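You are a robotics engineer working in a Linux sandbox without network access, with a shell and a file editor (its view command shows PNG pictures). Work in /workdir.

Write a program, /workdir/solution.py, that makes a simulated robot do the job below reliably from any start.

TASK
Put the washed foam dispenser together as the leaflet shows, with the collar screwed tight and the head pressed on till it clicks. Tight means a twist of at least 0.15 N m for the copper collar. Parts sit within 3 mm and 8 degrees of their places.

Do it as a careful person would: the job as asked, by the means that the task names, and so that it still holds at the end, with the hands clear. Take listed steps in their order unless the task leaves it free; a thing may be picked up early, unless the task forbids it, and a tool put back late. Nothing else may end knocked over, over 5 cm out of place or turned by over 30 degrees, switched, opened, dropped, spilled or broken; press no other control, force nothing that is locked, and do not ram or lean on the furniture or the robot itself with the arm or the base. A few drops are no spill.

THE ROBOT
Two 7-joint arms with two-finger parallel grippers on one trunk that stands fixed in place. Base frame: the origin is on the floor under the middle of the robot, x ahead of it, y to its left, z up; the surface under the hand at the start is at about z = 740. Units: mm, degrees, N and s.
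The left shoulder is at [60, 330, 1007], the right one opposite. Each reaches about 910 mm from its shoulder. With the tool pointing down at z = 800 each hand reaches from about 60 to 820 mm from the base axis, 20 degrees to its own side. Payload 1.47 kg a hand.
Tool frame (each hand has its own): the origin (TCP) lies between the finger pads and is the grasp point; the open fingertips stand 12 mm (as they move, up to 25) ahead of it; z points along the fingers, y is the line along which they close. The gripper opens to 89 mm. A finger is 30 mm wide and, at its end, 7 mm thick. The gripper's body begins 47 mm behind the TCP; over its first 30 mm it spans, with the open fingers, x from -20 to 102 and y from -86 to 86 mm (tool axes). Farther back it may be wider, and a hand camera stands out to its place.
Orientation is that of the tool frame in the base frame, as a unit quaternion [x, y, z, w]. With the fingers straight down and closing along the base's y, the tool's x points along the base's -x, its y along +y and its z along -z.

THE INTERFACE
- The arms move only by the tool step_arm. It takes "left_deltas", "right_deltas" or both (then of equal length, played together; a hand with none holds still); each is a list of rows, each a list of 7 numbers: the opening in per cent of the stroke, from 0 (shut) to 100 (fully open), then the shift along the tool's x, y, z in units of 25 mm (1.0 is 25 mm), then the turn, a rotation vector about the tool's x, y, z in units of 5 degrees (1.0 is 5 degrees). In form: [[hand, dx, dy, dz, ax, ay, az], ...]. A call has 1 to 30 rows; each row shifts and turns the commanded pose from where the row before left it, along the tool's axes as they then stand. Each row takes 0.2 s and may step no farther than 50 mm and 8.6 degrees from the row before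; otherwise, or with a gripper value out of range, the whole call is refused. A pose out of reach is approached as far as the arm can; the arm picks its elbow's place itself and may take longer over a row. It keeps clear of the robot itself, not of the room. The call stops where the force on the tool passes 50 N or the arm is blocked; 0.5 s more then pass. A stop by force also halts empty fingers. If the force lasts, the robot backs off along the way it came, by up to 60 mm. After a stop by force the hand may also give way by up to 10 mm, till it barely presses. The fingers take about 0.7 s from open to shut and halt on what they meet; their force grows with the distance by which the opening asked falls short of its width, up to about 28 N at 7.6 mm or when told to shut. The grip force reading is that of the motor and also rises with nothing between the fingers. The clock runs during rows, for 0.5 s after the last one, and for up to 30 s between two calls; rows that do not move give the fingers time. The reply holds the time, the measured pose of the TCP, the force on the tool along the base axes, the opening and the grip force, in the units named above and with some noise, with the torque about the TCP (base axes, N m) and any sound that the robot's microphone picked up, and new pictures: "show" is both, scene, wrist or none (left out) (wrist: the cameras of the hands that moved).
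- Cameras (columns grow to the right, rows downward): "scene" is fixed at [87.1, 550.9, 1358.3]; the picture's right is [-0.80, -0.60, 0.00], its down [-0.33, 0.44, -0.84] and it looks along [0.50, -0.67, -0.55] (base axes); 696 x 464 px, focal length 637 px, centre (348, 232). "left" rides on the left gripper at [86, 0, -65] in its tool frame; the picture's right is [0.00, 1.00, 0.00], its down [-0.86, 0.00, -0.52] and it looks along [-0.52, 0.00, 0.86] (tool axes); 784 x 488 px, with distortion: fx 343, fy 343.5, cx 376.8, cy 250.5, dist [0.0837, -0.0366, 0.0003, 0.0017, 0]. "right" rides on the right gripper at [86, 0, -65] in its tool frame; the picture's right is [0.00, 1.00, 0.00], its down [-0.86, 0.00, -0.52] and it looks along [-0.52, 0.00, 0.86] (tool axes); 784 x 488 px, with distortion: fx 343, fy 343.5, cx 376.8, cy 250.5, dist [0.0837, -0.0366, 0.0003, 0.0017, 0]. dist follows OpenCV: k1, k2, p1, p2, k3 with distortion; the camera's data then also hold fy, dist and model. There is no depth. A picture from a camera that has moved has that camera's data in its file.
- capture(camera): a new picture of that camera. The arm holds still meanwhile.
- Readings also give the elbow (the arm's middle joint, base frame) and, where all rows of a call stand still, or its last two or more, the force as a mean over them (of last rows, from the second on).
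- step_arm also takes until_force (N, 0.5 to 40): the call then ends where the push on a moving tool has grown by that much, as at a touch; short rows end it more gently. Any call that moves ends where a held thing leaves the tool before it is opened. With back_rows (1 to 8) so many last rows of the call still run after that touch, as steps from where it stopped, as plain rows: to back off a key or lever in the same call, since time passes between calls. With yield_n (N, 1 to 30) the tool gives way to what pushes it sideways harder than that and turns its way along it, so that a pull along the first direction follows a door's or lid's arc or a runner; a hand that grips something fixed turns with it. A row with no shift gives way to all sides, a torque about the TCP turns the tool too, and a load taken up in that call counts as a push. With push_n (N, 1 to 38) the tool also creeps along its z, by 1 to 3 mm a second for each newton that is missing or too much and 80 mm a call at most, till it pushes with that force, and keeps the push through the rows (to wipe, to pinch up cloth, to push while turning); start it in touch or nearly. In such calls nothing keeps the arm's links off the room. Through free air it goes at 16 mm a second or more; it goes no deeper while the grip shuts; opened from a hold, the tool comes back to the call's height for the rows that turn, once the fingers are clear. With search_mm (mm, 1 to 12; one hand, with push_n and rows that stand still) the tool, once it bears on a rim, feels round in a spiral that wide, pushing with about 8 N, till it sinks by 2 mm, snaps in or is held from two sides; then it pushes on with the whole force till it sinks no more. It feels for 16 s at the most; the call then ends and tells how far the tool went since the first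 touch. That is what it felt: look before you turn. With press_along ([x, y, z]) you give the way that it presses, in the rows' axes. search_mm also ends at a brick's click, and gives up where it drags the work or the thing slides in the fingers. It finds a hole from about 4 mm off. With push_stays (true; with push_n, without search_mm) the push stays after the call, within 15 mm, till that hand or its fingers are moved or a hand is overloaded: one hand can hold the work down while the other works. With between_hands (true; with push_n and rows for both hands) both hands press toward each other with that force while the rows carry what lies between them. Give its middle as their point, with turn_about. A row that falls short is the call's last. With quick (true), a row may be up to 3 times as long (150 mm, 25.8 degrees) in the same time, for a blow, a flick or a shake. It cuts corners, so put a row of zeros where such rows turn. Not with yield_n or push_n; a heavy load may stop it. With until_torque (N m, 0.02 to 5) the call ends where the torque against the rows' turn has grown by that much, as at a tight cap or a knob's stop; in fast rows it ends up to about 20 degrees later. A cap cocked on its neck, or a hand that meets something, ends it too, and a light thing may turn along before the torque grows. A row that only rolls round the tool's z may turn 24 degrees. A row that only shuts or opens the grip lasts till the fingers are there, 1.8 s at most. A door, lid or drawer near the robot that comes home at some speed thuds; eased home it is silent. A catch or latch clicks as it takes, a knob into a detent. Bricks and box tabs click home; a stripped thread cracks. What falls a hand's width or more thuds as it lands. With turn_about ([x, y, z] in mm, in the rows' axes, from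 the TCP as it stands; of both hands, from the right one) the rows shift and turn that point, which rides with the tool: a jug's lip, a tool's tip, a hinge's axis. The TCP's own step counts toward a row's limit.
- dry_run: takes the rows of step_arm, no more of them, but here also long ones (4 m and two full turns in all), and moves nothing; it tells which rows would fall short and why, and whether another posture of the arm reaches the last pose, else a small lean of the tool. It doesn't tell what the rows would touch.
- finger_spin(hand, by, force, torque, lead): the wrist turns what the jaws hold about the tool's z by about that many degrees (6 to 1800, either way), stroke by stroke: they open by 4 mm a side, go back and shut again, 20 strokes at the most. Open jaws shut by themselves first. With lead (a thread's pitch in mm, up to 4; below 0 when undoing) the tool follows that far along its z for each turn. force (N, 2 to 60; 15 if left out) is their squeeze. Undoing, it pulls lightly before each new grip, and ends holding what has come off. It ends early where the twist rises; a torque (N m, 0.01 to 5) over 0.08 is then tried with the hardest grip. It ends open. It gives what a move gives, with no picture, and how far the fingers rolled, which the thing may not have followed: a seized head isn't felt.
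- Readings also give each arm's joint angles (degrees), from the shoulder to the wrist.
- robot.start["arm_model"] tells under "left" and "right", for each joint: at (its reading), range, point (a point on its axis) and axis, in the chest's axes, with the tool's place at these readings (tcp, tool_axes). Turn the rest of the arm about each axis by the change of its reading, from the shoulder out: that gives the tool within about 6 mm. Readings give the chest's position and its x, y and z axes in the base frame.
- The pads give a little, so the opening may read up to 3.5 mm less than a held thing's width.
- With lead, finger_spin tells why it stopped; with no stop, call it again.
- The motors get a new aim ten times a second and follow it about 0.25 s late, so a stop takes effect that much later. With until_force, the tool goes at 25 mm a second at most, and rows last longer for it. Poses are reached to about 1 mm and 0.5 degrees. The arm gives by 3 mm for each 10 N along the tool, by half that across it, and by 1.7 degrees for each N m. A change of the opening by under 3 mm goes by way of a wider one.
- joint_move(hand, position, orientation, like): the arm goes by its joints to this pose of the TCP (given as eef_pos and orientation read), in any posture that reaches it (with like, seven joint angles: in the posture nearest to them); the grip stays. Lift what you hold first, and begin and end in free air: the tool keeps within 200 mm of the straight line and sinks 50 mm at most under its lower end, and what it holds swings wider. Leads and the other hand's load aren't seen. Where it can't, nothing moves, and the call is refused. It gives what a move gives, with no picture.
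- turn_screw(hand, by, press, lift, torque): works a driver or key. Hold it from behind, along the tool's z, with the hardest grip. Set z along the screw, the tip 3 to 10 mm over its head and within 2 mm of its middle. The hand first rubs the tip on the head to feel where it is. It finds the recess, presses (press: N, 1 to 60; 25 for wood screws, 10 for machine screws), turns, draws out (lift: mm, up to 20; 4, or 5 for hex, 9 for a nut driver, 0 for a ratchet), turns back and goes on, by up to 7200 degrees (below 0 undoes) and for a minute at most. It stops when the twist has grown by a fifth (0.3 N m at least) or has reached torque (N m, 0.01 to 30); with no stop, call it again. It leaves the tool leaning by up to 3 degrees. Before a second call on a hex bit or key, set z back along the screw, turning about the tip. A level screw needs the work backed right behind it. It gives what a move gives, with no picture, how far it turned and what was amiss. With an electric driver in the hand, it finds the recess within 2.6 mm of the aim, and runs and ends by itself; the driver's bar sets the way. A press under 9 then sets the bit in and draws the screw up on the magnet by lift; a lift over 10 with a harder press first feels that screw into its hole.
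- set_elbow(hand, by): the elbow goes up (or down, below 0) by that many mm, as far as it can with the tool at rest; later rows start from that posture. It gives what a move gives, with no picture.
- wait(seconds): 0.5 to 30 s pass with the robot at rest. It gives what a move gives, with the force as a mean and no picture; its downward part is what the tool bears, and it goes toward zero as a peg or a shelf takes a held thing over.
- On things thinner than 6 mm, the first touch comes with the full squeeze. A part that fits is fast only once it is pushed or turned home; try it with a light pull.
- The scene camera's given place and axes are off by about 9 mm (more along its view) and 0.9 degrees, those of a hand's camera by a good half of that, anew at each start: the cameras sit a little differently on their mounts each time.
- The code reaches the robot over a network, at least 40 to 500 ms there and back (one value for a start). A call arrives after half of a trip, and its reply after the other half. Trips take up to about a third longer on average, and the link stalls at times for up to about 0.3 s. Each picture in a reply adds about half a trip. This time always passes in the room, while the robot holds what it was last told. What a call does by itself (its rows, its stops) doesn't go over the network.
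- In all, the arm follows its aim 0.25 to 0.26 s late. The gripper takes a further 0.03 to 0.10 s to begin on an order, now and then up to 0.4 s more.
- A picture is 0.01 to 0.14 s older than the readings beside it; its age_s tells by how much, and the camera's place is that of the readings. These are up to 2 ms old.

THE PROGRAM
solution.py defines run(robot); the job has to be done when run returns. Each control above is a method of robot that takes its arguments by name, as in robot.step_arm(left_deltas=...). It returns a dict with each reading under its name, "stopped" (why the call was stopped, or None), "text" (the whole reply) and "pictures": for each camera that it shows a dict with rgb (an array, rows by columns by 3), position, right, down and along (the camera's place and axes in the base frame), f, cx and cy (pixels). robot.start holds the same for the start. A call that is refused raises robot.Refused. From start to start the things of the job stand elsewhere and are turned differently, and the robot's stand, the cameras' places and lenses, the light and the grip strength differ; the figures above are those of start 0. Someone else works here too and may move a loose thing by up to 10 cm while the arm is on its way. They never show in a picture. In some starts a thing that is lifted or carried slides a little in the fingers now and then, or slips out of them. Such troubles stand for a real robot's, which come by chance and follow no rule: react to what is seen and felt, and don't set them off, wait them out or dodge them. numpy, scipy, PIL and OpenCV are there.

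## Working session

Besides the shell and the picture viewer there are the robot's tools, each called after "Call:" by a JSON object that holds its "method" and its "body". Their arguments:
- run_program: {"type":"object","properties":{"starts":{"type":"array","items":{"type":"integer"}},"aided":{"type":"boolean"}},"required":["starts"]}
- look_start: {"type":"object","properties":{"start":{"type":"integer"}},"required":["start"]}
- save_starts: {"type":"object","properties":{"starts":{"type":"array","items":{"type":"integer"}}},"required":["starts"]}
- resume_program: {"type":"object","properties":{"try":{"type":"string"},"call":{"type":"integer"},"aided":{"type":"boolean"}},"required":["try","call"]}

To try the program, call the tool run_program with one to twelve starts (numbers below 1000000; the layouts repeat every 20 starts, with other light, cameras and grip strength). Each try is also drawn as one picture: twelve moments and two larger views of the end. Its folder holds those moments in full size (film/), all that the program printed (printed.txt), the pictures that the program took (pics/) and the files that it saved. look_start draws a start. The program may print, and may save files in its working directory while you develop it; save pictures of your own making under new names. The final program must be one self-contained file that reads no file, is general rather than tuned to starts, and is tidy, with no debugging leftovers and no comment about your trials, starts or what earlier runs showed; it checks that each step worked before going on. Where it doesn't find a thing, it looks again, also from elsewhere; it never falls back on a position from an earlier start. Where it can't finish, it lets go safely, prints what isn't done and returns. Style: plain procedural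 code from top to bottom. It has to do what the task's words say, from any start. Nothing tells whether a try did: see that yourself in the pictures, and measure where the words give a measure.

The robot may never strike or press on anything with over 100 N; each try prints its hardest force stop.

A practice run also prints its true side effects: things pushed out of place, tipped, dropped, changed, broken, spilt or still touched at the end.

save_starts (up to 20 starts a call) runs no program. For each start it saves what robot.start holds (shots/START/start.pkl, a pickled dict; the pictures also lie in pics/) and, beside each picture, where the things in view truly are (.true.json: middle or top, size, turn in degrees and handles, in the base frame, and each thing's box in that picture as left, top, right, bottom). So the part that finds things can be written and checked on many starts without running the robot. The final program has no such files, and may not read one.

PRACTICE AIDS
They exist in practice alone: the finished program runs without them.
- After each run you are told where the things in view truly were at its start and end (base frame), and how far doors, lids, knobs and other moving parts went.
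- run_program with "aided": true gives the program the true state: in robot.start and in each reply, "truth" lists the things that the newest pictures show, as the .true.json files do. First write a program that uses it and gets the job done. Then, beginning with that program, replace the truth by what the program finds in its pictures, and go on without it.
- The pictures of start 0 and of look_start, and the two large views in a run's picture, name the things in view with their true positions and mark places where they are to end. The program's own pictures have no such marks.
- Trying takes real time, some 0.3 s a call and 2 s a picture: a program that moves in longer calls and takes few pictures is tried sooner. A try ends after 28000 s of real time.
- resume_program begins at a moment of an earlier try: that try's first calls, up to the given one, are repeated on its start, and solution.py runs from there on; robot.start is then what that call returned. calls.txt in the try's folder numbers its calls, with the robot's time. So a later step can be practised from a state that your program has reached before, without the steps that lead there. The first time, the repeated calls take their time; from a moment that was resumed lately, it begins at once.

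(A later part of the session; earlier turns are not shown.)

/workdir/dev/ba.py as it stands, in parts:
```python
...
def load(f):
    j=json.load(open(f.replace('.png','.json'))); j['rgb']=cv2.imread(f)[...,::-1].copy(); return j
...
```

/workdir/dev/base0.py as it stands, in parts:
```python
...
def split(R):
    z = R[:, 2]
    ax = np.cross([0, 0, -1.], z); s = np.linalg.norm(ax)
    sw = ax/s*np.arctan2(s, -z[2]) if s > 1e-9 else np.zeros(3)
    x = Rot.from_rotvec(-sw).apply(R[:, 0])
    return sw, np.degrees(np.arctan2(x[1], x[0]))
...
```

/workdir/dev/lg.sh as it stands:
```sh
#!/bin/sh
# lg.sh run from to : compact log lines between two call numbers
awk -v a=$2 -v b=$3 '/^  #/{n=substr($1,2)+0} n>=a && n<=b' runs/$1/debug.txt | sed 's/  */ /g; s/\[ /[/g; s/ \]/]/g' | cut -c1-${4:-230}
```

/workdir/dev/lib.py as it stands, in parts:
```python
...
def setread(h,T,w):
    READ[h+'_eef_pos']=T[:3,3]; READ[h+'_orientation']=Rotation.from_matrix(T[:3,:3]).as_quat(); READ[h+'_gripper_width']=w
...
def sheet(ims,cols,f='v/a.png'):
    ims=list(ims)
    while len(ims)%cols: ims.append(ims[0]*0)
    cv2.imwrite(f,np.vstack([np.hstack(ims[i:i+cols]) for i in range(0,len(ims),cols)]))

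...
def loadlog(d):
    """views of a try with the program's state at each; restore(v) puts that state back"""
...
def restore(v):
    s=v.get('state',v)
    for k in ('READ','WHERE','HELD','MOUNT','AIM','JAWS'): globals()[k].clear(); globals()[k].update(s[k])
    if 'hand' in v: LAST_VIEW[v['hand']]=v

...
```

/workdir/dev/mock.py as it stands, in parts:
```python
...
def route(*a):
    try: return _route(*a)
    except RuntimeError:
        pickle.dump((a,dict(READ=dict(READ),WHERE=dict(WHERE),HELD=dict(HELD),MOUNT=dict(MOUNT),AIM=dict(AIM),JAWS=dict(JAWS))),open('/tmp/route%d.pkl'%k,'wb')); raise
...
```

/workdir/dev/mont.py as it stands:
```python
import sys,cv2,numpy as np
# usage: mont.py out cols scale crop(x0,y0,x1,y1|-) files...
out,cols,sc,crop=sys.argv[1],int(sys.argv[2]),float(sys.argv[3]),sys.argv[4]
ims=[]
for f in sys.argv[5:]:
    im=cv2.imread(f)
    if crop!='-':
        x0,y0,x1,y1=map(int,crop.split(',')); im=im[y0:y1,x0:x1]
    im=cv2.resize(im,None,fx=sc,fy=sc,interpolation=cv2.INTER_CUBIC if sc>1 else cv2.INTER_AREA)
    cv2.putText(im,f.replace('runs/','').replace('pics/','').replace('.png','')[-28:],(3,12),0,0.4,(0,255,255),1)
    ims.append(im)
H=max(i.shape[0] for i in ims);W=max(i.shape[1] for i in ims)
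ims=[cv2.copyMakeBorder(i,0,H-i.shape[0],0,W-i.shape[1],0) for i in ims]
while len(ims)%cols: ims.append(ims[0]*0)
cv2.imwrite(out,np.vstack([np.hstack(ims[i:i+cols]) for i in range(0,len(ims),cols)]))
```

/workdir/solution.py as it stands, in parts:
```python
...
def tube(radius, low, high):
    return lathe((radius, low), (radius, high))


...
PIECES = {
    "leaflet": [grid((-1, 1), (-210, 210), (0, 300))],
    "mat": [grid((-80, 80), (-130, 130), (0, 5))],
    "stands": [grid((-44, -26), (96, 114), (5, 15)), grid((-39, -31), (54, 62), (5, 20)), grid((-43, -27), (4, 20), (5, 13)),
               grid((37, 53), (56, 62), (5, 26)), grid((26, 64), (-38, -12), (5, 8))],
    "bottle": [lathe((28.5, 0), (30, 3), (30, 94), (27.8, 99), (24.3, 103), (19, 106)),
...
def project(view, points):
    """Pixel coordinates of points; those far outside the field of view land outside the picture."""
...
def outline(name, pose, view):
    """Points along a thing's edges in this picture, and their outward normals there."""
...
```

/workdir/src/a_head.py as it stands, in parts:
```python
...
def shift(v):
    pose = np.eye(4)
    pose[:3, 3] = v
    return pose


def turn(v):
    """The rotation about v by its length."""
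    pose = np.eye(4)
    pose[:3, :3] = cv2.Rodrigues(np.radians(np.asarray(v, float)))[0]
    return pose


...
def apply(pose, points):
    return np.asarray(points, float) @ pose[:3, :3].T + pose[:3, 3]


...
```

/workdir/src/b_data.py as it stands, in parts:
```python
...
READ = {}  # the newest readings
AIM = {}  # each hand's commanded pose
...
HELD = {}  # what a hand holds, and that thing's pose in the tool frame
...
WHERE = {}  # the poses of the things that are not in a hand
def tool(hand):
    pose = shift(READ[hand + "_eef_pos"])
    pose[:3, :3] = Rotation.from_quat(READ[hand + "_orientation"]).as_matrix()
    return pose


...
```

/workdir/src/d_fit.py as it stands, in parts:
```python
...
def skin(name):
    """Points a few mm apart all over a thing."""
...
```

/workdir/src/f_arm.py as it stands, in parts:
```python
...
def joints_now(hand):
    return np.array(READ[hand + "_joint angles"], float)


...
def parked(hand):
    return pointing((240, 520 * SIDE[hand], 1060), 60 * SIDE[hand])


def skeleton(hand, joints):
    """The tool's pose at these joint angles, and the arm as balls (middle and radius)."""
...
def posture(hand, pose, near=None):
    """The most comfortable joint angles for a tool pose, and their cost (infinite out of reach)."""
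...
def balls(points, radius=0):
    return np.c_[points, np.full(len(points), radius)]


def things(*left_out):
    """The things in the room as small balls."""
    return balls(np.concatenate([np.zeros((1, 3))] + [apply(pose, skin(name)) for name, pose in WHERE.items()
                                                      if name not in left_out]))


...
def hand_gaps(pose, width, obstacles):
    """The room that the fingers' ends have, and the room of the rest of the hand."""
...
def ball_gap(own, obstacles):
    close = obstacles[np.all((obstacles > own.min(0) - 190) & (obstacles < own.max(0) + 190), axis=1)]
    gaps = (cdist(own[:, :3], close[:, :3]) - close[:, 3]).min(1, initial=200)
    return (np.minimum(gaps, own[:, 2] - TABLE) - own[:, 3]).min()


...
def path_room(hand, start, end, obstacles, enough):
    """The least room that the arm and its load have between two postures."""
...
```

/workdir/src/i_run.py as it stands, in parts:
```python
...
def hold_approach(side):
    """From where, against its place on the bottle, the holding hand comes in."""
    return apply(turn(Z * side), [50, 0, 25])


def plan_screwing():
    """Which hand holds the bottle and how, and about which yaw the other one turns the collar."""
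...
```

```bash
cd /workdir && export OMP_NUM_THREADS=1 OPENBLAS_NUM_THREADS=1
cat > dev/t.py <<'E'
exec(open('/workdir/dev/lib.py').read())
np.set_printoptions(precision=0)
L=pickle.load(open('runs/013_start6/log.pkl','rb')); S={c:s for c,h,s in L}
restore(S[110]); q1=joints_now('left'); goal=AIM['left']; held=dict(HELD); W=dict(WHERE); print({k:v[:3,3] for k,v in W.items()})
restore(S[103]); WHERE.clear(); WHERE.update(W); HELD.update(held); READ['left_gripper_width']=38.2
q0=joints_now('left'); print(q0,q1)
r=route('left',goal,q1,[])
print([(p[:3,3],q) for p,q in r])
for q in np.linspace(q0,r[0][1],12):
    p=skeleton('left',q)[0]; print(p[:3,3],(p@held['left'][1])[:3,3],np.array(hand_gaps(p,38,things())),ball_gap(balls(apply(p@held['left'][1],skin('barrel'))),things()).round())
E
python3 dev/t.py; sed -n '108,111p' runs/013_start6/calls.txt | cut -c1-250; ls runs/013_start6/film
```

```text
{'leaflet': array([655., 187., 745.]), 'mat': array([451., -79., 740.]), 'stands': array([451., -79., 740.]), 'bottle': array([413., 169., 742.]), 'rod': array([404.,  22., 745.]), 'piston': array([527.,  46., 743.]), 'screen': array([ 612., -173.,  739.]), 'collar': array([ 483., -166.,  745.]), 'head': array([363.,  90., 740.]), 'spring': array([536., 162., 741.])}
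[ 25.  30.  -1.  98. -15.  75. -29.] [ 57.   6.  -4. 114. -41.  99. 136.]
[(array([ 457.,  344., 1118.]), array([ 46., -17., -15., 122., -56.,  95., 113.])), (array([ 408.,  150., 1008.]), array([ 57.,   6.,  -4., 114., -41.,  99., 136.]))]
[532. 186. 836.] [473. 286. 799.] [35. 38.] 25.0
[528. 198. 866.] [459. 292. 830.] [40. 40.] 58.0
[524. 211. 895.] [445. 297. 858.] [40. 40.] 77.0
[519. 224. 924.] [434. 300. 881.] [40. 40.] 90.0
[513. 237. 953.] [425. 303. 900.] [40. 40.] 106.0
[507. 251. 981.] [419. 307. 916.] [40. 40.] 123.0
[ 500.  266. 1007.] [418. 312. 929.] [40. 40.] 136.0
[ 492.  280. 1033.] [420. 318. 941.] [40. 40.] 148.0
[ 483.  296. 1057.] [426. 327. 953.] [40. 40.] 161.0
[ 475.  311. 1079.] [436. 337. 966.] [40. 40.] 177.0
[ 466.  327. 1099.] [448. 349. 980.] [40. 40.] 197.0
[ 457.  344. 1118.] [462. 363. 997.] [40. 40.] 200.0
108 201.3 s joint_move
109 202.4 s joint_move
110 202.6 s capture
111 206.6 s joint_move
00_0s.png
01_18s.png
02_50s.png
03_69s.png
04_86s.png
05_105s.png
06_120s.png
07_142s.png
08_168s.png
09_209s.png
10_235s.png
11_267s.png
```

```bash
cd /workdir && export OMP_NUM_THREADS=1 OPENBLAS_NUM_THREADS=1 && cat >> dev/t.py <<'E'
print()
p0=shift([-.5,.6,4.6])@tool('left'); q0=posture('left',p0,q0)[0]; q2=posture('left',shift(Z*70)@goal,q1)[0]; print(q0,q2)
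for q in np.linspace(q0,q2,12):
    p=skeleton('left',q)[0]; print(p[:3,3],(p@held['left'][1])[:3,3],np.array(hand_gaps(p,38,things())),ball_gap(balls(apply(p@held['left'][1],skin('barrel'))),things()).round())
print(path_room('left',q0,q2,things(),0),path_room('left',q0,q0,things(),0))
E
python3 dev/t.py | tail -15; python3 dev/mont.py v/a.png 2 1 - runs/013_start6/film/08* runs/013_start6/film/09*
```

```text
[ 25.  29.  -1.  98. -15.  75. -29.] [ 65.   3. -12. 106. -42. 107. 129.]
[531. 187. 841.] [472. 287. 804.] [40. 39.] 30.0
[520. 179. 862.] [450. 273. 828.] [40. 40.] 49.0
[509. 172. 883.] [429. 257. 848.] [40. 40.] 40.0
[498. 166. 904.] [410. 241. 865.] [40. 40.] 32.0
[487. 161. 926.] [395. 226. 878.] [40. 40.] 27.0
[476. 157. 948.] [385. 212. 888.] [40. 40.] 31.0
[465. 153. 970.] [378. 199. 896.] [40. 40.] 36.0
[453. 151. 992.] [377. 188. 904.] [40. 40.] 40.0
[ 442.  149. 1014.] [381. 180. 913.] [40. 40.] 45.0
[ 431.  148. 1036.] [389. 174. 924.] [40. 40.] 55.0
[ 419.  149. 1057.] [400. 170. 938.] [40. 40.] 70.0
[ 408.  150. 1078.] [413. 169. 957.] [40. 40.] 91.0
26.66559853649212 30.948005981596975
```

View /workdir/v/a.png

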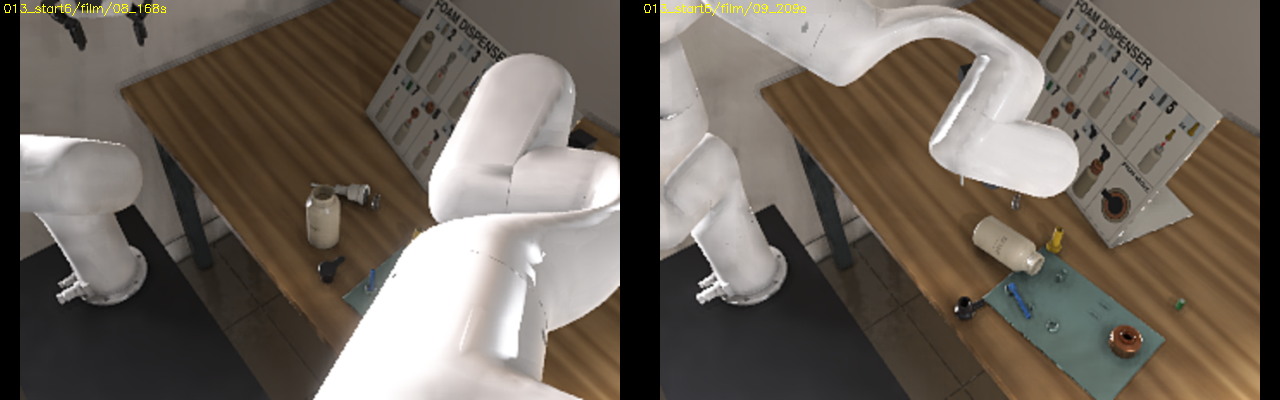

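```bash
cd /workdir && export OMP_NUM_THREADS=1 OPENBLAS_NUM_THREADS=1 && cat >> dev/t.py <<'E'
print('slerp')
p2=shift(Z*70)@goal; rv=Rotation.from_matrix(p0[:3,:3].T@p2[:3,:3]).as_rotvec(degrees=True)
def gap(p): return min(min(hand_gaps(p,38,things())),ball_gap(balls(apply(p@held['left'][1],skin('barrel'))),things())).round()
print([gap(shift((p2-p0)[:3,3]*s)@p0@turn(rv*s)) for s in np.linspace(0,1,16)])
for lag in (.05,.1,.2,.3): print(lag,[gap(skeleton('left',q0+(q2-q0)*np.clip(s-lag*(np.arange(7)<6),0,1))[0]) for s in np.linspace(0,1,16)])
print(S[110]['READ']['text'][:600]); print(S[103]['T'])
E
python3 dev/t.py | sed -n '/slerp/,$p' | sed 's/np.float64//g'; grep -h "travel" runs/013*/debug.txt | grep -v "w [0-9.]* *\(|.*\)\?$" | cut -c1-330 | sed 's/  */ /g' | head -12
```

```text
slerp
[(30.0), (40.0), (40.0), (40.0), (36.0), (30.0), (24.0), (18.0), (15.0), (14.0), (21.0), (32.0), (40.0), (40.0), (40.0), (40.0)]
0.05 [(30.0), (33.0), (40.0), (39.0), (32.0), (25.0), (20.0), (20.0), (23.0), (26.0), (28.0), (33.0), (40.0), (40.0), (40.0), (40.0)]
0.1 [(30.0), (30.0), (36.0), (40.0), (31.0), (24.0), (17.0), (11.0), (11.0), (13.0), (16.0), (21.0), (29.0), (40.0), (40.0), (40.0)]
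0.2 [(30.0), (30.0), (30.0), (31.0), (36.0), (22.0), (9.0), (2.0), (1.0), (1.0), (1.0), (2.0), (9.0), (18.0), (28.0), (40.0)]
0.3 [(30.0), (30.0), (30.0), (31.0), (30.0), (25.0), (10.0), (1.0), (0.0), (1.0), (1.0), (1.0), (2.0), (1.0), (4.0), (20.0)]
time_s: 202.4
left_eef_pos: [408.6, 148.8, 1007.7]
left_orientation: [0.703, 0.539, 0.368, -0.282]
left_ft_force: [0.1, -0.2, 0.1]
left_torque: [-0.01, 0.0, 0.04]
left_gripper_width: 38.2
left_grip_force: 27.9
left_joint angles: [57.1, 5.7, -4.4, 113.7, -40.9, 98.9, 135.5]
left_elbow: [107.1, 264.8, 1292.6]
right_eef_pos: [240.1, -519.8, 1060.1]
right_orientation: [0.866, -0.501, 0.001, 0.0]
right_ft_force: [0.2, 0.0, -0.4]
right_torque: [0.01, -0.02, 0.03]
right_gripper_width: 88.6
right_grip_force: 0.1
right_joint angles: [-46.4, -43.2, -0.1, 137.7, 0.0, 85.4, 13.6]
right_elbow: [-52.5, -212
{'bottle': (414, 168, 803, 0, -83), 'barrel': (503, 237, 752, 81, -60), 'rod': (405, 21, 778, 0, ''), 'spring': (537, 161, 758, 0, ''), 'piston': (533, 46, 766, 14, ''), 'screen': (612, -173, 751, 0, ''), 'collar': (484, -165, 761, 0, -95), 'head': (375, 91, 757, 0, -177), 'mat': (452, -79, 753, 0, ''), 'leaflet': (749, 166, 873, 0, '')}
 #113 t203 travel<survey<take_stock l [ 442. -140.8 866.9] F [ 0. -0.7 0.6] T -0.02 0.02 w 0.0 stopped (left hand): the held thing left the tool | rod(407,-159,745,92,-60)
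 travel(robot, holder, shift(hold_approach(way["side"])) @ way["hold"], way["hold_joints"])
 File "solution.py", line 879, in travel
 #25 t62 travel<carry<bring r [526.1 -87.9 992.6] F [-0.8 -0.2 -0.1] T 0.0 -0.03 w 0.0 heard: thud, thud stopped (right hand): the held thing left the tool | barrel(539,-55,757,82,-36)
 #193 t431 travel<carry<bring l [606.9 105.1 961.1] F [1.7 3.3 1.2] T -0.01 0.04 w 0.0 heard: thud stopped (left hand): the held thing left the tool | collar(463,-60,761,180,102)
```

```bash
cd /workdir && grep -l "left the tool" runs/013*/debug.txt; dev/lg.sh 013_start27 23 25 170| grep "#"; dev/lg.sh 013_start4 155 193 170 | grep -v "survey[^|]*$\| pic . *$\|^FIND\|^SLID\|^\["; echo; dev/lg.sh 013_start10 44 113 190 | grep -v "survey[^|]*$\| pic . *$\|^FIND\|^SLID" | awk 'NR<22 || /#(8[89]|9.|1..) /'
```

```text
runs/013_start10/debug.txt
runs/013_start27/debug.txt
runs/013_start4/debug.txt
runs/013_start9/debug.txt
 #23 t56 set_jaws<pick_up r [549.2 -54. 782.9] F [0.3 -0.2 0.5] T 0.02 -0.04 w 38.2 | barrel(549,8,765,90,-9)
 #24 t58 glide<lift r [548.5 -54.6 842.8] F [0.8 0.4 -0.1] T 0.0 0.04 w 38.2 | barrel(548,7,825,90,-9)
 #25 t62 travel<carry<bring r [526.1 -87.9 992.6] F [-0.8 -0.2 -0.1] T 0.0 -0.03 w 0.0 heard: thud, thud stopped (right hand): the held thing left the tool | barrel(539,-
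FIT_HELD (left 0.70) -> None <[-2.1 0.4 55.7] z[0.9 -0.7 -57.3]> at <[576.4 153.4 882.7] z[1. 0. 57.3]>
MOUTH (piston) -> [576.4 152.5] 
 #156 t349 glide<insert l [575.7 152.8 938.5] F [-0.1 0.6 -0.8] T 0.0 0.0 w 15.8 | piston(576,152,908,2)
 #157 t352 glide<insert l [574.7 152.4 913.9] F [-0.7 0.3 -0.9] T 0.02 0.03 w 15.8 | bottle(576,153,803,0,80) barrel(575,152,814,0) rod(575,152,845,1) spring(575,152,840,
INSERT (left 16) -> True 
 #158 t354 set_jaws<let_go l [574.7 152. 914.1] F [0.1 -0.7 -0.5] T 0.0 0.0 w 25.9 | bottle(576,154,802,0,80) barrel(576,153,814,0) rod(575,153,845,0) spring(576,153,840,
 #159 t356 glide<lift l [574.9 151.1 958.6] F [-0.5 -0.2 0.4] T -0.03 0.0 w 25.9 
 #160 t358 set_jaws<let_go l [574.9 151.1 958.5] F [-0.1 -0.2 1.] T -0.02 0.03 w 57.9 
ON_BOTTLE (piston) -> -2.53 
PLAN (screen) -> {cost:0.34 hand:left grasp:<[-0. -0. 38.4] z[0. 0. -57.3]> width:10.50 gape:28.50} 
 #163 t364 travel<pick_up r [240.8 -520.1 1059.7] F [0.3 0. 0.5] T 0.01 0.01 w 88.2 
 #164 t367 travel<pick_up l [389.2 15.3 903.] F [-0.1 -0.2 -0.2] T 0.0 0.02 w 57.9 
 #165 t369 travel<pick_up l [388.7 14.3 833.5] F [-0.1 0.5 -0.6] T -0.01 0.01 w 57.9 
 #167 t371 set_jaws<pick_up l [388.8 14.4 833.4] F [0. -0.4 -0.5] T -0.01 0.03 w 27.9 
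 #168 t374 glide<pick_up l [386.9 15.4 778.6] F [0.3 -0.3 0.6] T -0.01 0.01 w 27.9 
 #169 t376 set_jaws<pick_up l [387. 15.4 778.8] F [0.2 0.2 -0.8] T 0.01 -0.04 w 10.3 
 #170 t378 glide<lift l [387.7 14.4 838.4] F [-0.9 0.8 0.2] T 0.01 0.0 w 10.3 | screen(389,14,811,0)
PICK_UP (screen) -> True 
 #171 t383 travel<carry<bring l [239.8 520.2 1060.2] F [0.7 -0.5 0.5] T 0.04 0.01 w 10.3 | screen(239,519,1032,0)
 #172 t386 travel<carry<bring l [576.7 152.8 965.6] F [-0.1 0.5 0.2] T -0.02 -0.02 w 10.3 | screen(577,152,937,0)
 #174 t392 travel<look_at<carry r [558. 43.2 1015.3] F [0.3 -0.2 1.2] T -0.02 0.02 w 88.8 | screen(577,152,938,0)
FIT_HELD (left 1.30) -> None <[-2.1 0.3 39.3] z[3. -0.2 -57.2]> at <[577.7 151.8 926.1] z[-1.7 2.5 57.2]>
MOUTH (screen) -> [576. 151.4] 
 #176 t395 glide<insert l [575.4 150.4 949.9] F [-0.6 -1.2 0.1] T -0.03 0.02 w 10.3 | screen(575,151,922,3)
FIT_HELD (left 0.70) -> None <[-2.4 -0.6 39.1] z[6.3 -0.2 -57.]> at <[575.4 150.7 910.1] z[-1.6 2.9 57.2]>
MOUTH (screen) -> [576.1 151.4] 
 #179 t398 glide<insert l [577.6 150.2 949.9] F [-0.2 0.2 0.2] T 0.0 0.01 w 10.3 | screen(577,152,922,6)
 #180 t401 glide<insert l [577.7 149.1 930.6] F [-1.1 0.3 -0.2] T 0.0 0.01 w 10.3 | rod(576,152,845,1) spring(576,152,840,1) piston(576,152,881,1) screen(577,151,903,7)
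INSERT (left 10.50) -> True 
 #181 t402 set_jaws<let_go l [577.7 149.1 930.7] F [-0.3 -0.1 0.5] T 0.02 -0.03 w 20.3 | rod(575,153,845,0) spring(576,153,840,0) piston(576,152,881,0) screen(576,152,902
 #182 t404 glide<lift l [577.6 150.1 975.8] F [-0.8 0.1 -0.9] T 0.03 0.04 w 20.3 
 #183 t406 set_jaws<let_go l [577.6 150.1 975.7] F [-0.3 0.4 -0.1] T 0.0 0.03 w 58.5 
ON_BOTTLE (screen) -> -0.52 
PLAN (collar) -> {cost:0.00 hand:left grasp:<[-0. 0. 32.] z[-0. 0. -57.3]> width:47.30 gape:65.30} 
 #186 t412 travel<pick_up r [240. -520.4 1059.7] F [-0.4 0.7 -0.3] T 0.0 0.0 w 88.3 
 #187 t417 travel<pick_up l [362.1 -213.8 827.3] F [0.5 -0.1 0.] T 0.03 0.0 w 58.5 
 #189 t419 set_jaws<pick_up l [362.2 -213.7 827.4] F [-0.2 -0.2 -0.8] T -0.02 0.0 w 65.3 
 #190 t422 glide<pick_up l [361.5 -213.5 770.9] F [-0.2 0.8 -0.8] T -0.02 0.02 w 65.8 
 #191 t424 set_jaws<pick_up l [361.6 -213.6 771.1] F [0. -0.2 -0.4] T -0.02 0.01 w 47.4 | collar(361,-214,757,0,-15)
 #192 t427 glide<lift l [361.4 -214.1 832.] F [0. -0.2 0.] T 0.01 0.02 w 47.4 | collar(361,-215,818,0,-15)
PICK_UP (collar) -> True 
 #193 t431 travel<carry<bring l [606.9 105.1 961.1] F [1.7 3.3 1.2] T -0.01 0.04 w 0.0 heard: thud stopped (left hand): the held thing left the tool | collar(463,-60,761,

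FIT_HELD (left 0.70) -> None <[-82. -0.4 90.4] z[44.7 -0.1 -35.8]> at <[555.2 310. 783.3] z[0.8 1.4 57.3]>
MOUTH (barrel) -> [555. 313.9] 
 #46 t100 glide<insert l [564.1 329.8 904.5] F [-0.5 0. -0.9] T -0.02 -0.02 w 38.2 | barrel(556,317,843,4)
 #47 t102 glide<insert l [564.7 330. 888.2] F [0.1 0.5 0.2] T 0.02 0.0 w 38.2 | bottle(555,315,802,0,30) barrel(556,317,827,4)
INSERT (left 38.40) -> True 
 #48 t104 set_jaws<let_go l [564.8 330. 888.3] F [1. -0.3 0.9] T -0.02 0.0 w 48.7 | barrel(555,314,814,0)
 #49 t106 glide<lift l [563.2 330.3 933.4] F [0.1 -0.4 0.] T 0.01 -0.02 w 48.7 
 #50 t107 set_jaws<let_go l [563.2 330.3 933.3] F [0.1 0.3 0.2] T 0.05 0.0 w 57.7 
[(-1.3, 0.5, 497), (3.1, 0.43, 544), (5.6, 0.42, 550), (15.7, 0.31, 581), (16.6, 0.3, 587), (28.9, 0.23, 652), (36.0, 0.21, 645), (40.6, 0.21, 646), (48.1, 0.2, 667), (49.0, 0.2, 668), (56.0
ON_BOTTLE (barrel) -> -1.28 
PLAN (rod) -> {cost:0.34 hand:left grasp:<[0. 0. 77.8] z[-0. -0. -57.3]> width:8 gape:26} 
 #53 t112 travel<pick_up r [576.6 -246.2 1080.1] F [0.6 -0.8 -0.2] T 0.01 -0.01 w 88.6 
 #54 t113 travel<pick_up r [240.3 -520.6 1060.4] F [-1.1 -0.4 0.4] T 0.0 0.01 w 88.6 
 #55 t116 travel<pick_up l [517.8 324.3 988.6] F [-0.6 0.3 0.5] T 0.02 0.0 w 57.7 
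 #56 t118 travel<pick_up l [456.4 135.4 879.] F [-0.2 0.1 -0.6] T 0.01 0.02 w 57.7 
 #58 t121 set_jaws<pick_up l [455.7 134.4 878.6] F [-0.7 0.7 0.] T 0.01 0.0 w 25.5 
 #59 t124 glide<pick_up l [456.9 135.3 823.5] F [-1. -0.1 -1.6] T 0.0 0.01 w 25.5 
 #60 t126 set_jaws<pick_up l [456.9 135.3 823.5] F [-0.2 -0.2 -0.3] T -0.03 -0.03 w 7.9 | rod(456,136,778,1)
 #61 t128 glide<lift l [457.4 134.2 883.9] F [0.2 -0.2 0.] T -0.01 0.0 w 7.9 | rod(457,135,839,1)
PICK_UP (rod) -> True 
 #62 t133 travel<carry<bring l [555. 314.8 1042.9] F [-0.3 0.6 -0.2] T 0.01 -0.05 w 7.9 | rod(556,314,995,0)
 #88 t168 glide<lift l [553.1 317.3 923.3] F [0.6 0.1 -0.1] T 0.01 0.01 w 7.9 | rod(554,316,875,1)
 #91 t171 glide<insert l [553.6 313.7 923.4] F [-1.2 0. 0.4] T 0.0 -0.05 w 7.9 | rod(555,313,875,1)
 #92 t172 glide<insert l [553.5 314. 920.6] F [0.6 -0.4 -0.6] T 0.03 0.0 w 7.9 stopped in row 3 (left hand): FORCE | barrel(555,315,814,0) rod(555,313,872,1)
 #93 t174 glide<lift l [554.6 312.8 924.] F [0. 0. -0.6] T 0.04 0.02 w 7.9 | rod(556,312,876,1)
 #96 t176 glide<insert l [555.9 314.9 924.] F [0.1 -0.6 0.2] T 0.0 0.05 w 7.9 | rod(557,314,876,1)
 #97 t178 glide<insert l [556.2 315.2 920.9] F [-1.3 0.7 0.] T -0.03 0.02 w 7.9 stopped in row 4 (left hand): FORCE | rod(557,314,873,1)
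 #98 t179 glide<lift l [555.6 315. 924.5] F [0. -0.1 0.7] T 0.04 -0.01 w 7.9 | rod(557,314,876,1)
 #101 t181 glide<insert l [555. 316.2 924.4] F [0. 0.7 0.2] T 0.0 -0.07 w 7.9 | rod(556,315,876,1)
 #102 t183 glide<insert l [554.5 315.4 919.9] F [-0.5 1.3 0.] T 0.0 -0.01 w 7.9 stopped in row 4 (left hand): FORCE | rod(556,315,872,1)
 #103 t184 glide<lift l [554.4 315.4 924.] F [-0.7 0.5 0.9] T -0.01 0.0 w 7.9 | rod(556,315,876,1)
 #104 pic l rod(556,314,876,1)
 #105 pic r rod(556,315,876,1)
 #106 t187 glide<insert l [554.5 313.8 923.9] F [0.2 1. -0.7] T -0.02 0.02 w 7.9 | rod(556,313,876,1)
 #107 t188 glide<insert l [554.8 313.7 920.8] F [0. 0.1 0.1] T -0.01 0.0 w 7.9 stopped in row 3 (left hand): FORCE | rod(556,313,873,1)
 #108 t190 glide<lift l [554.7 313.7 924.8] F [-0.3 -0.5 0.5] T 0.03 -0.04 w 7.9 | rod(556,313,877,1)
 #109 t192 glide<lift l [554.4 313.9 1007.6] F [0.4 -0.5 -0.9] T 0.01 0.0 w 7.9 | rod(556,313,959,1)
 #110 t195 travel<put_down<bring r [559.2 -289.5 1072.] F [-0.2 -0.2 -0.8] T 0.01 0.0 w 88.6 
 #111 t198 travel<put_down<bring r [240.6 -519.9 1059.9] F [0.2 0.4 -0.8] T -0.01 -0.01 w 88.6 
 #112 t202 travel<put_down<bring l [441. -141.1 864.9] F [0.2 -0.5 0.] T 0.01 0.01 w 0.0 | rod(435,-144,778,10)
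 #113 t203 travel<survey<take_stock l [442. -140.8 866.9] F [0. -0.7 0.6] T -0.02 0.02 w 0.0 stopped (left hand): the held thing left the tool | rod(407,-159,745,92,-60)
```

```bash
cd /workdir && export OMP_NUM_THREADS=1 OPENBLAS_NUM_THREADS=1 && grep -l search_mm runs/*/solution.py; cat > dev/t.py <<'E'
exec(open('/workdir/dev/lib.py').read())
ims=[]
for s,b in ((6,(414,168)),(22,(466,134)),(9,(508.5,378))):
    V,L=loadlog('runs/013_start%d'%s)
    vs=[v for v in V if 'barrel' in v['held']][:2]
    for v in vs:
        restore(v); WHERE['bottle']=shift([*b,740])
        PIECES['top']=[tube(22,100,126)]
        px=project(v,apply(WHERE['bottle'],tube(28,96,126))); c=(px.min(0)+px.max(0))/2; r=(px.max(0)-px.min(0)).max()/2*1.1; size=420; k=size/2/r
        im=cv2.warpAffine(v['rgb'][...,::-1],np.array([[k,0,size/2-k*c[0]],[0,k,size/2-k*c[1]]]),(size,size),flags=cv2.INTER_CUBIC)
        p,n=outline('bottle',WHERE['bottle'],v)
        for q in (project(v,p)-c)*k+size/2: cv2.circle(im,tuple(np.int32(q*4)),3,(0,255,0),-1,cv2.LINE_AA,2)
        ims.append(im)
sheet(ims[::2]+ims[1::2],3)
E
python3 dev/t.py
```

```text
(no output)
```

View /workdir/v/a.png

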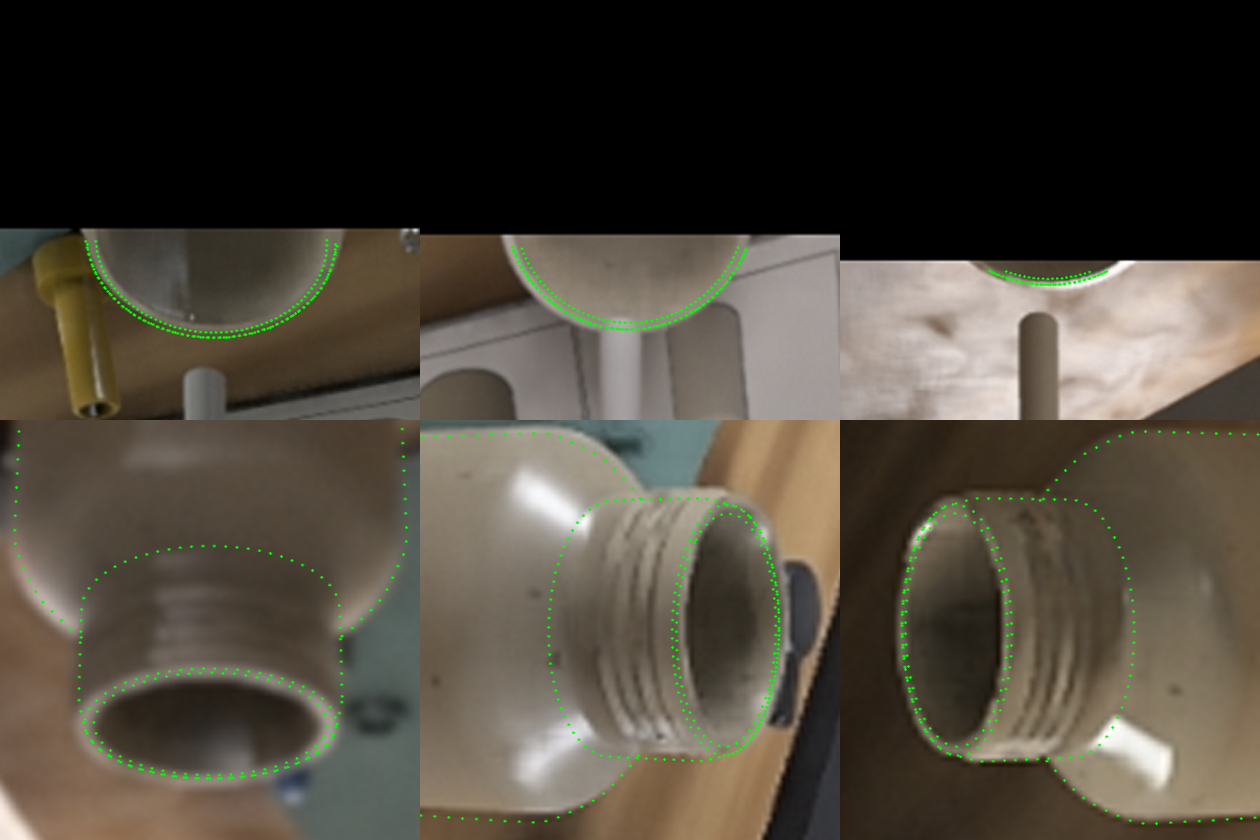

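```bash
cd /workdir && cl(){ sed 's/  */ /g; s/\[ /[/g; s/ \]/]/g; s/ piston([^)]*)//; s/ screen([^)]*)//; s/ barrel([^)]*)//; s/ rod([^)]*)//; s/ spring([^)]*)//; s/stopped in row//; s/(left hand)//; s/ T [-0-9.]* [-0-9.]*//'; }; awk '/PLAN \(collar/{p=1} p' runs/013_start27/debug.txt | cl | grep -v " pic \|travel\|glide<lift" | head -24 | cut -c1-170; echo; awk '/PLAN_SCREW/{p=1} p' runs/013_start21/debug.txt | cl | head -6 | cut -c1-200; echo; awk '/PLAN_SCREW/{p=1} p' runs/013_start9/debug.txt | cl | awk 'NR<12 || /release|ON_B|^\[|SLID|look_at/' | cut -c1-200; for s in 22 4 27 21 9 5 6 10; do awk '/^PICK_UP/{n=$2;c=0} /FIT_HELD.*0.70/{c++} /^INSERT/{printf "%s%d ",n,c}' runs/013_start$s/debug.txt; echo; done
```

```text
PLAN (collar) -> {cost:0.30 hand:left grasp:<[-0. 7.9 30.6] z[0.1 -19.6 -53.8]> width:47.30 gape:65.30} 
SLID (collar) -> (<[519.9 -165. 743.8] z[0. -6.7 56.9]> 0.47) 
 #177 t343 set_jaws<pick_up l [519.5 -160.7 830.4] F [0.4 -0.2 0.2] w 65.5 
 #178 t346 glide<pick_up l [518.8 -161.2 775.3] F [0.4 -0.9 -0.1] w 65.5 
 #179 t347 set_jaws<pick_up l [519. -161.2 775.6] F [0.6 0.3 -0.2] w 47.1 
PICK_UP (collar) -> True 
SLID (bottle) -> (<[518.1 190.7 741.6] z[0. 0. 57.3]> 0.53) 
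FIT_HELD (left 1.30) -> None <[13.9 0.8 26.2] z[-20.7 -0.4 -53.4]> at <[529.8 187.9 936.2] z[-1.1 0.7 57.3]>
MOUTH (collar) -> [516.3 190.9] 
 #188 t367 glide<insert l [512.9 192.7 947.7] F [0.4 0.1 -0.5] w 46.7 | collar(517,192,934,0,53)
FIT_HELD (left 0.70) -> None <[13. 0.6 25.9] z[-20.5 -0.3 -53.5]> at <[515.8 191.3 918.7] z[0.2 -0.1 57.3]>
MOUTH (collar) -> [516.9 191.9] 
 #191 t369 glide<insert l [514. 192.8 948.1] F [0.4 0.3 -0.3] w 46.7 | collar(518,192,934,1,53)
 #192 t375 glide<insert l [514.7 192.9 894.4] F [-0.2 -0.6 0.7] w 46.7  24 : FORCE | bottle(519,192,802,0,-44) collar(519,192,880,1,53)
FIT_HELD (left 0.70) -> None <[17.2 -0.5 27.2] z[-20.8 -0.1 -53.4]> at <[520.5 192. 866.8] z[-0.3 -0.1 57.3]>
MOUTH (collar) -> [517.6 190.1] 
 #196 t378 glide<insert l [513.1 191.4 897.4] F [1.4 0.6 0.4] w 46.7 | bottle(519,192,803,0,-44) collar(517,190,883,0,53)
 #197 t379 glide<insert l [512.6 191.5 896.] F [-0.2 0.2 1.6] w 46.7  3 : FORCE | bottle(519,192,803,1,-44) collar(516,190,882,0,53)
FIT_HELD (left 0.70) -> None <[14.4 0.7 27.] z[-20.9 0. -53.3]> at <[514.8 189.6 869.6] z[-0.2 -0.1 57.3]>
MOUTH (collar) -> [517.6 190.1] 
 #201 t383 glide<insert l [514. 191.9 900.1] F [0.2 0.9 -0.4] w 46.7 | bottle(519,192,802,0,-44) collar(518,191,886,0,53)
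 #202 t384 glide<insert l [515.3 192.4 894.1] F [-1.1 -0.2 0.2] w 46.7  5 : FORCE | bottle(519,192,803,0,-44) collar(519,191,880,0,53)
FIT_HELD (left 0.70) -> None <[15.2 -0.2 25.] z[-20.9 0.1 -53.3]> at <[519.2 190.6 869.3] z[-0. -0. 57.3]>
MOUTH (collar) -> [517.6 190.1] 

PLAN_SCREWING () -> {cost:4.07 hand:left side:180 hold:<[429.7 206.1 831.3] z[52.3 0. -23.3]>} 
 #204 t395 travel<hold_bottle<screw_collar l [440. 206.3 1007.6] F [0.7 -0.3 0.1] w 57.6 
 #205 t398 travel<hold_bottle<screw_collar l [239.9 520. 1059.7] F [0.1 -0.3 0.1] w 57.6 
 #206 t403 travel<hold_bottle<screw_collar r [354.8 78.4 896.2] F [-0.6 0.3 -0.1] w 88.8 
 #207 t405 travel<hold_bottle<screw_collar r [354.9 78.4 896.2] F [-1.1 0. -0.5] w 88.8 
 #208 t406 travel<hold_bottle<screw_collar r [354.9 78.4 896.2] F [0.4 0.2 -0.2] w 88.8 

PLAN_SCREWING () -> {cost:4.57 hand:left side:204 hold:<[496. 372.7 831.3] z[47.8 21.3 -23.3]>} 
 #259 t493 travel<hold_bottle<screw_collar l [396.6 379.4 1026.5] F [0. -0.5 0.2] w 57.2 
 #260 t495 travel<hold_bottle<screw_collar l [239.9 520. 1060.] F [-0.2 0. 0.] w 57.7 
 #261 t499 travel<hold_bottle<screw_collar r [440.7 312.8 1006.4] F [-0.3 -0.8 -0.1] w 89.0 
 #262 t501 travel<hold_bottle<screw_collar r [450.7 352.3 857.] F [-0.1 -0.8 -0.1] w 89.0 
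 #263 pic r 
SLID (bottle) -> (<[507.8 377.6 740.] z[0. 0. 57.3]> 0.31) 
 #264 t504 glide<hold_bottle r [496.7 371.5 832.2] F [0.7 0. -0.1] w 89.0 
 #265 t506 set_jaws<hold_bottle r [496.6 371.5 832.2] F [0.3 -0.1 0.] w 66.0 
 #266 t507 set_jaws<hold_bottle r [496.4 371.7 832.4] F [-0.7 -0.8 -0.5] w 59.7 | bottle(507,376,802,0,-30) collar(507,376,876,0,3)
 #267 t509 set_jaws<screw_collar l [239.9 519.9 1060.1] F [0.2 -0.1 0.5] w 56.6 
 #622 t1065 set_jaws<release_bottle r [487.5 353.3 832.5] F [0.9 0.3 -0.1] w 88.8 | bottle(499,355,802,0,-45) collar(499,355,867,0,-21)
 #623 t1066 travel<release_bottle<screw_collar l [239.6 519.7 1060.] F [-1.6 -0.6 -0.2] w 55.7 
 #624 t1069 glide<release_bottle r [450. 352.2 855.1] F [0.6 -0.1 0.8] w 88.8 
 #625 t1070 travel<release_bottle<screw_collar r [449.6 352.3 924.7] F [-0.4 -0.3 0.5] w 88.8 
 #626 t1073 travel<release_bottle<screw_collar r [611.5 -352.3 1083.5] F [0.7 0.4 -0.6] w 88.8 
 #627 t1076 travel<release_bottle<screw_collar r [240.9 -520.4 1060.2] F [-0.1 0. 0.] w 88.8 
 #628 t1081 travel<look_at<side_views l [429.4 348.3 1019.] F [0.6 0.2 0.2] w 55.7 
 #629 t1082 set_jaws<look_at l [429.3 348.5 1019.] F [0.3 0.5 0.7] w 88.8 
 #631 t1086 travel<look_at<side_views r [600.2 -239.3 1095.3] F [-0.2 -1. 0.] w 88.8 
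 #632 t1088 travel<look_at<side_views r [560. 278.1 985.1] F [0.7 0.5 -0.6] w 88.8 
SLID (bottle) -> (<[508. 375.4 740.] z[0. 0. 57.3]> 0.09) 
[(-9.6, 0.18, 351), (-0.7, 0.19, 347), (0.9, 0.2, 357), (7.6, 0.2, 368), (16.1, 0.19, 449), (16.3, 0.19, 455), (24.0, 0.16, 469), (30.4, 0.14, 469), (41.0, 0.13, 471), (44.7, 0.15, 471), (53.0, 0.14, 
ON_BOTTLE (collar 111) -> None 
(barrel)2 (rod)2 
(barrel)3 (rod)2 (spring)1 (piston)1 (screen)1 
(barrel)1 (rod)1 (spring)2 (piston)1 (screen)1 (collar)8 
(barrel)1 (rod)3 (spring)1 (piston)1 (screen)1 (screen)1 (collar)1 
(barrel)8 (barrel)2 (rod)2 (spring)1 (piston)1 (screen)1 (collar)1 
(barrel)8 (rod)1 (spring)1 (piston)8 (piston)1 (screen)1 
(barrel)8 
(barrel)3 (rod)8 (rod)3 (spring)1 (piston)1 (screen)2 (collar)1 (head)8 (head)1 (head)3 (head)7 
```

```bash
cd /workdir && cl(){ sed 's/  */ /g; s/\[ /[/g; s/ \]/]/g; s/ piston([^)]*)//; s/ screen([^)]*)//; s/ barrel([^)]*)//; s/ rod([^)]*)//; s/ spring([^)]*)//; s/stopped in row//; s/(left hand)//; s/ T [-0-9.]* [-0-9.]*//'; }; awk '/PLAN_SCREW/{p=1} p' runs/013_start9/debug.txt | cl | grep "twist<stroke" | cut -c1-150 | sed 's/twist<stroke l//; s/: the torque.*asked//' | awk 'NR%2==0'; export OMP_NUM_THREADS=1 OPENBLAS_NUM_THREADS=1; cat > dev/t.py <<'E'
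exec(open('/workdir/dev/lib.py').read())
np.set_printoptions(precision=0)
L=pickle.load(open('runs/013_start21/log.pkl','rb')); restore(L[-1][2]); print(joints_now('right'),tool('right')[:3,3],READ['text'][-200:].split('\n')[-1])
w=plan_screwing(); goal=shift(hold_approach(w['side']))@w['hold']; j=posture('right',goal,w['hold_joints'])[0]
setread('right',parked('right'),88.8); READ['right_joint angles']=posture('right',parked('right'))[0]
print([(p[:3,3],q) for p,q in route('right',goal,j,[])])
for s,c in ((9,263),(10,348)):
    S={c:s for c,h,s in pickle.load(open('runs/013_start%d/log.pkl'%s,'rb'))}; restore(S[c]); print(joints_now('right'),posture('right',AIM['right'],plan_screwing()['hold_joints'])[0])
E
python3 dev/t.py; dev/lg.sh 013_start21 209 230 100 | grep "#"; tail -12 runs/013_start21/calls.txt | tr '\n' ';'
```

```text
 #277 t534  [507.6 376.3 882.5] F [2. -1.9 2.2] w 47.7 | bottle(507,377,802,0,-30) collar(507,377,875,0,172)
 #285 t553  [507.7 376.9 883.2] F [1.2 -3.1 2.3] w 47.4 | collar(507,377,873,0,-21)
 #293 t573  [507.9 376.5 883.4] F [2.5 -1. 2.2] w 47.8 | bottle(507,377,803,0,-30) collar(507,377,871,0,147)
 #301 t592  [507.5 376.6 883.8] F [3.6 -1. 2.2] w 47.1 | collar(507,377,870,0,-46)
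 #309 t612  [507.3 376.5 884.1] F [2.2 -1.9 1.7] w 48.0 | bottle(507,377,802,0,-30) collar(507,377,868,0,122)
 #317 t630  [506.6 377.2 884.8] F [0.3 -1.3 0.8] w 47.3  5  | bottle(506,377,803,0,-30) collar(506,
 #385 t722  [507.6 378. 883.5] F [1.5 -0.6 1.1] w 48.2  2  | bottle(506,375,803,0,-36) collar(506,3
 #453 t810  [507. 376.9 883.] F [0.1 0.1 -0.1] w 47.6  2  | bottle(505,372,803,0,-42) collar(505,37
 #521 t900  [507.9 376.6 883.2] F [1. -0.3 -0.4] w 47.7  3  | bottle(503,367,803,0,-47) collar(503,
 #589 t994  [509. 377.5 884.7] F [-1. 0.4 0.7] w 45.3  4  | bottle(496,357,803,1,-52) collar(494,35
[ 99.  13. -25. 133. -84.  58. -40.] [355.  78. 896.] chest axes: [[1.0, 0.0, 0.0], [0.0, 1.0, 0.0], [0.0, 0.0, 1.0]]
[(array([ 474., -361., 1047.]), array([ 17., -15.,  -2., 125., -38.,  75., -23.])), (array([ 372.,  167., 1006.]), array([ 81.,  14.,  -5., 112., -76.,  65., -60.])), (array([380., 206., 856.]), array([ 86.,  36., -12., 104., -78.,  58., -46.]))]
[  66.   53.    3.   75. -100.   40.  -59.] [  65.   53.    3.   75. -100.   41.  -59.]
[29. 55. 16. 74. 77. 42. 61.] [29. 54. 16. 74. 78. 43. 61.]
 #209 t408 travel<hold_bottle<screw_collar r [354.9 78.4 896.2] F [-0.2 -0.3 0.5] T -0.02 0.01 w 88.
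 #210 t409 travel<hold_bottle<screw_collar r [354.9 78.4 896.2] F [-0.1 0. 0.7] T 0.01 -0.01 w 88.8 
 #211 t410 travel<hold_bottle<screw_collar r [354.9 78.4 896.2] F [-0.3 0.5 0.4] T 0.0 -0.01 w 88.8 
200 389.3 s step_arm;201 390.5 s step_arm;202 390.8 s capture;203 391.2 s capture;204 395.3 s joint_move;205 397.6 s joint_move;206 403.2 s joint_move;207 404.6 s joint_move;208 406.1 s joint_move;209 407.5 s joint_move;210 408.9 s joint_move;211 410.3 s joint_move;
```

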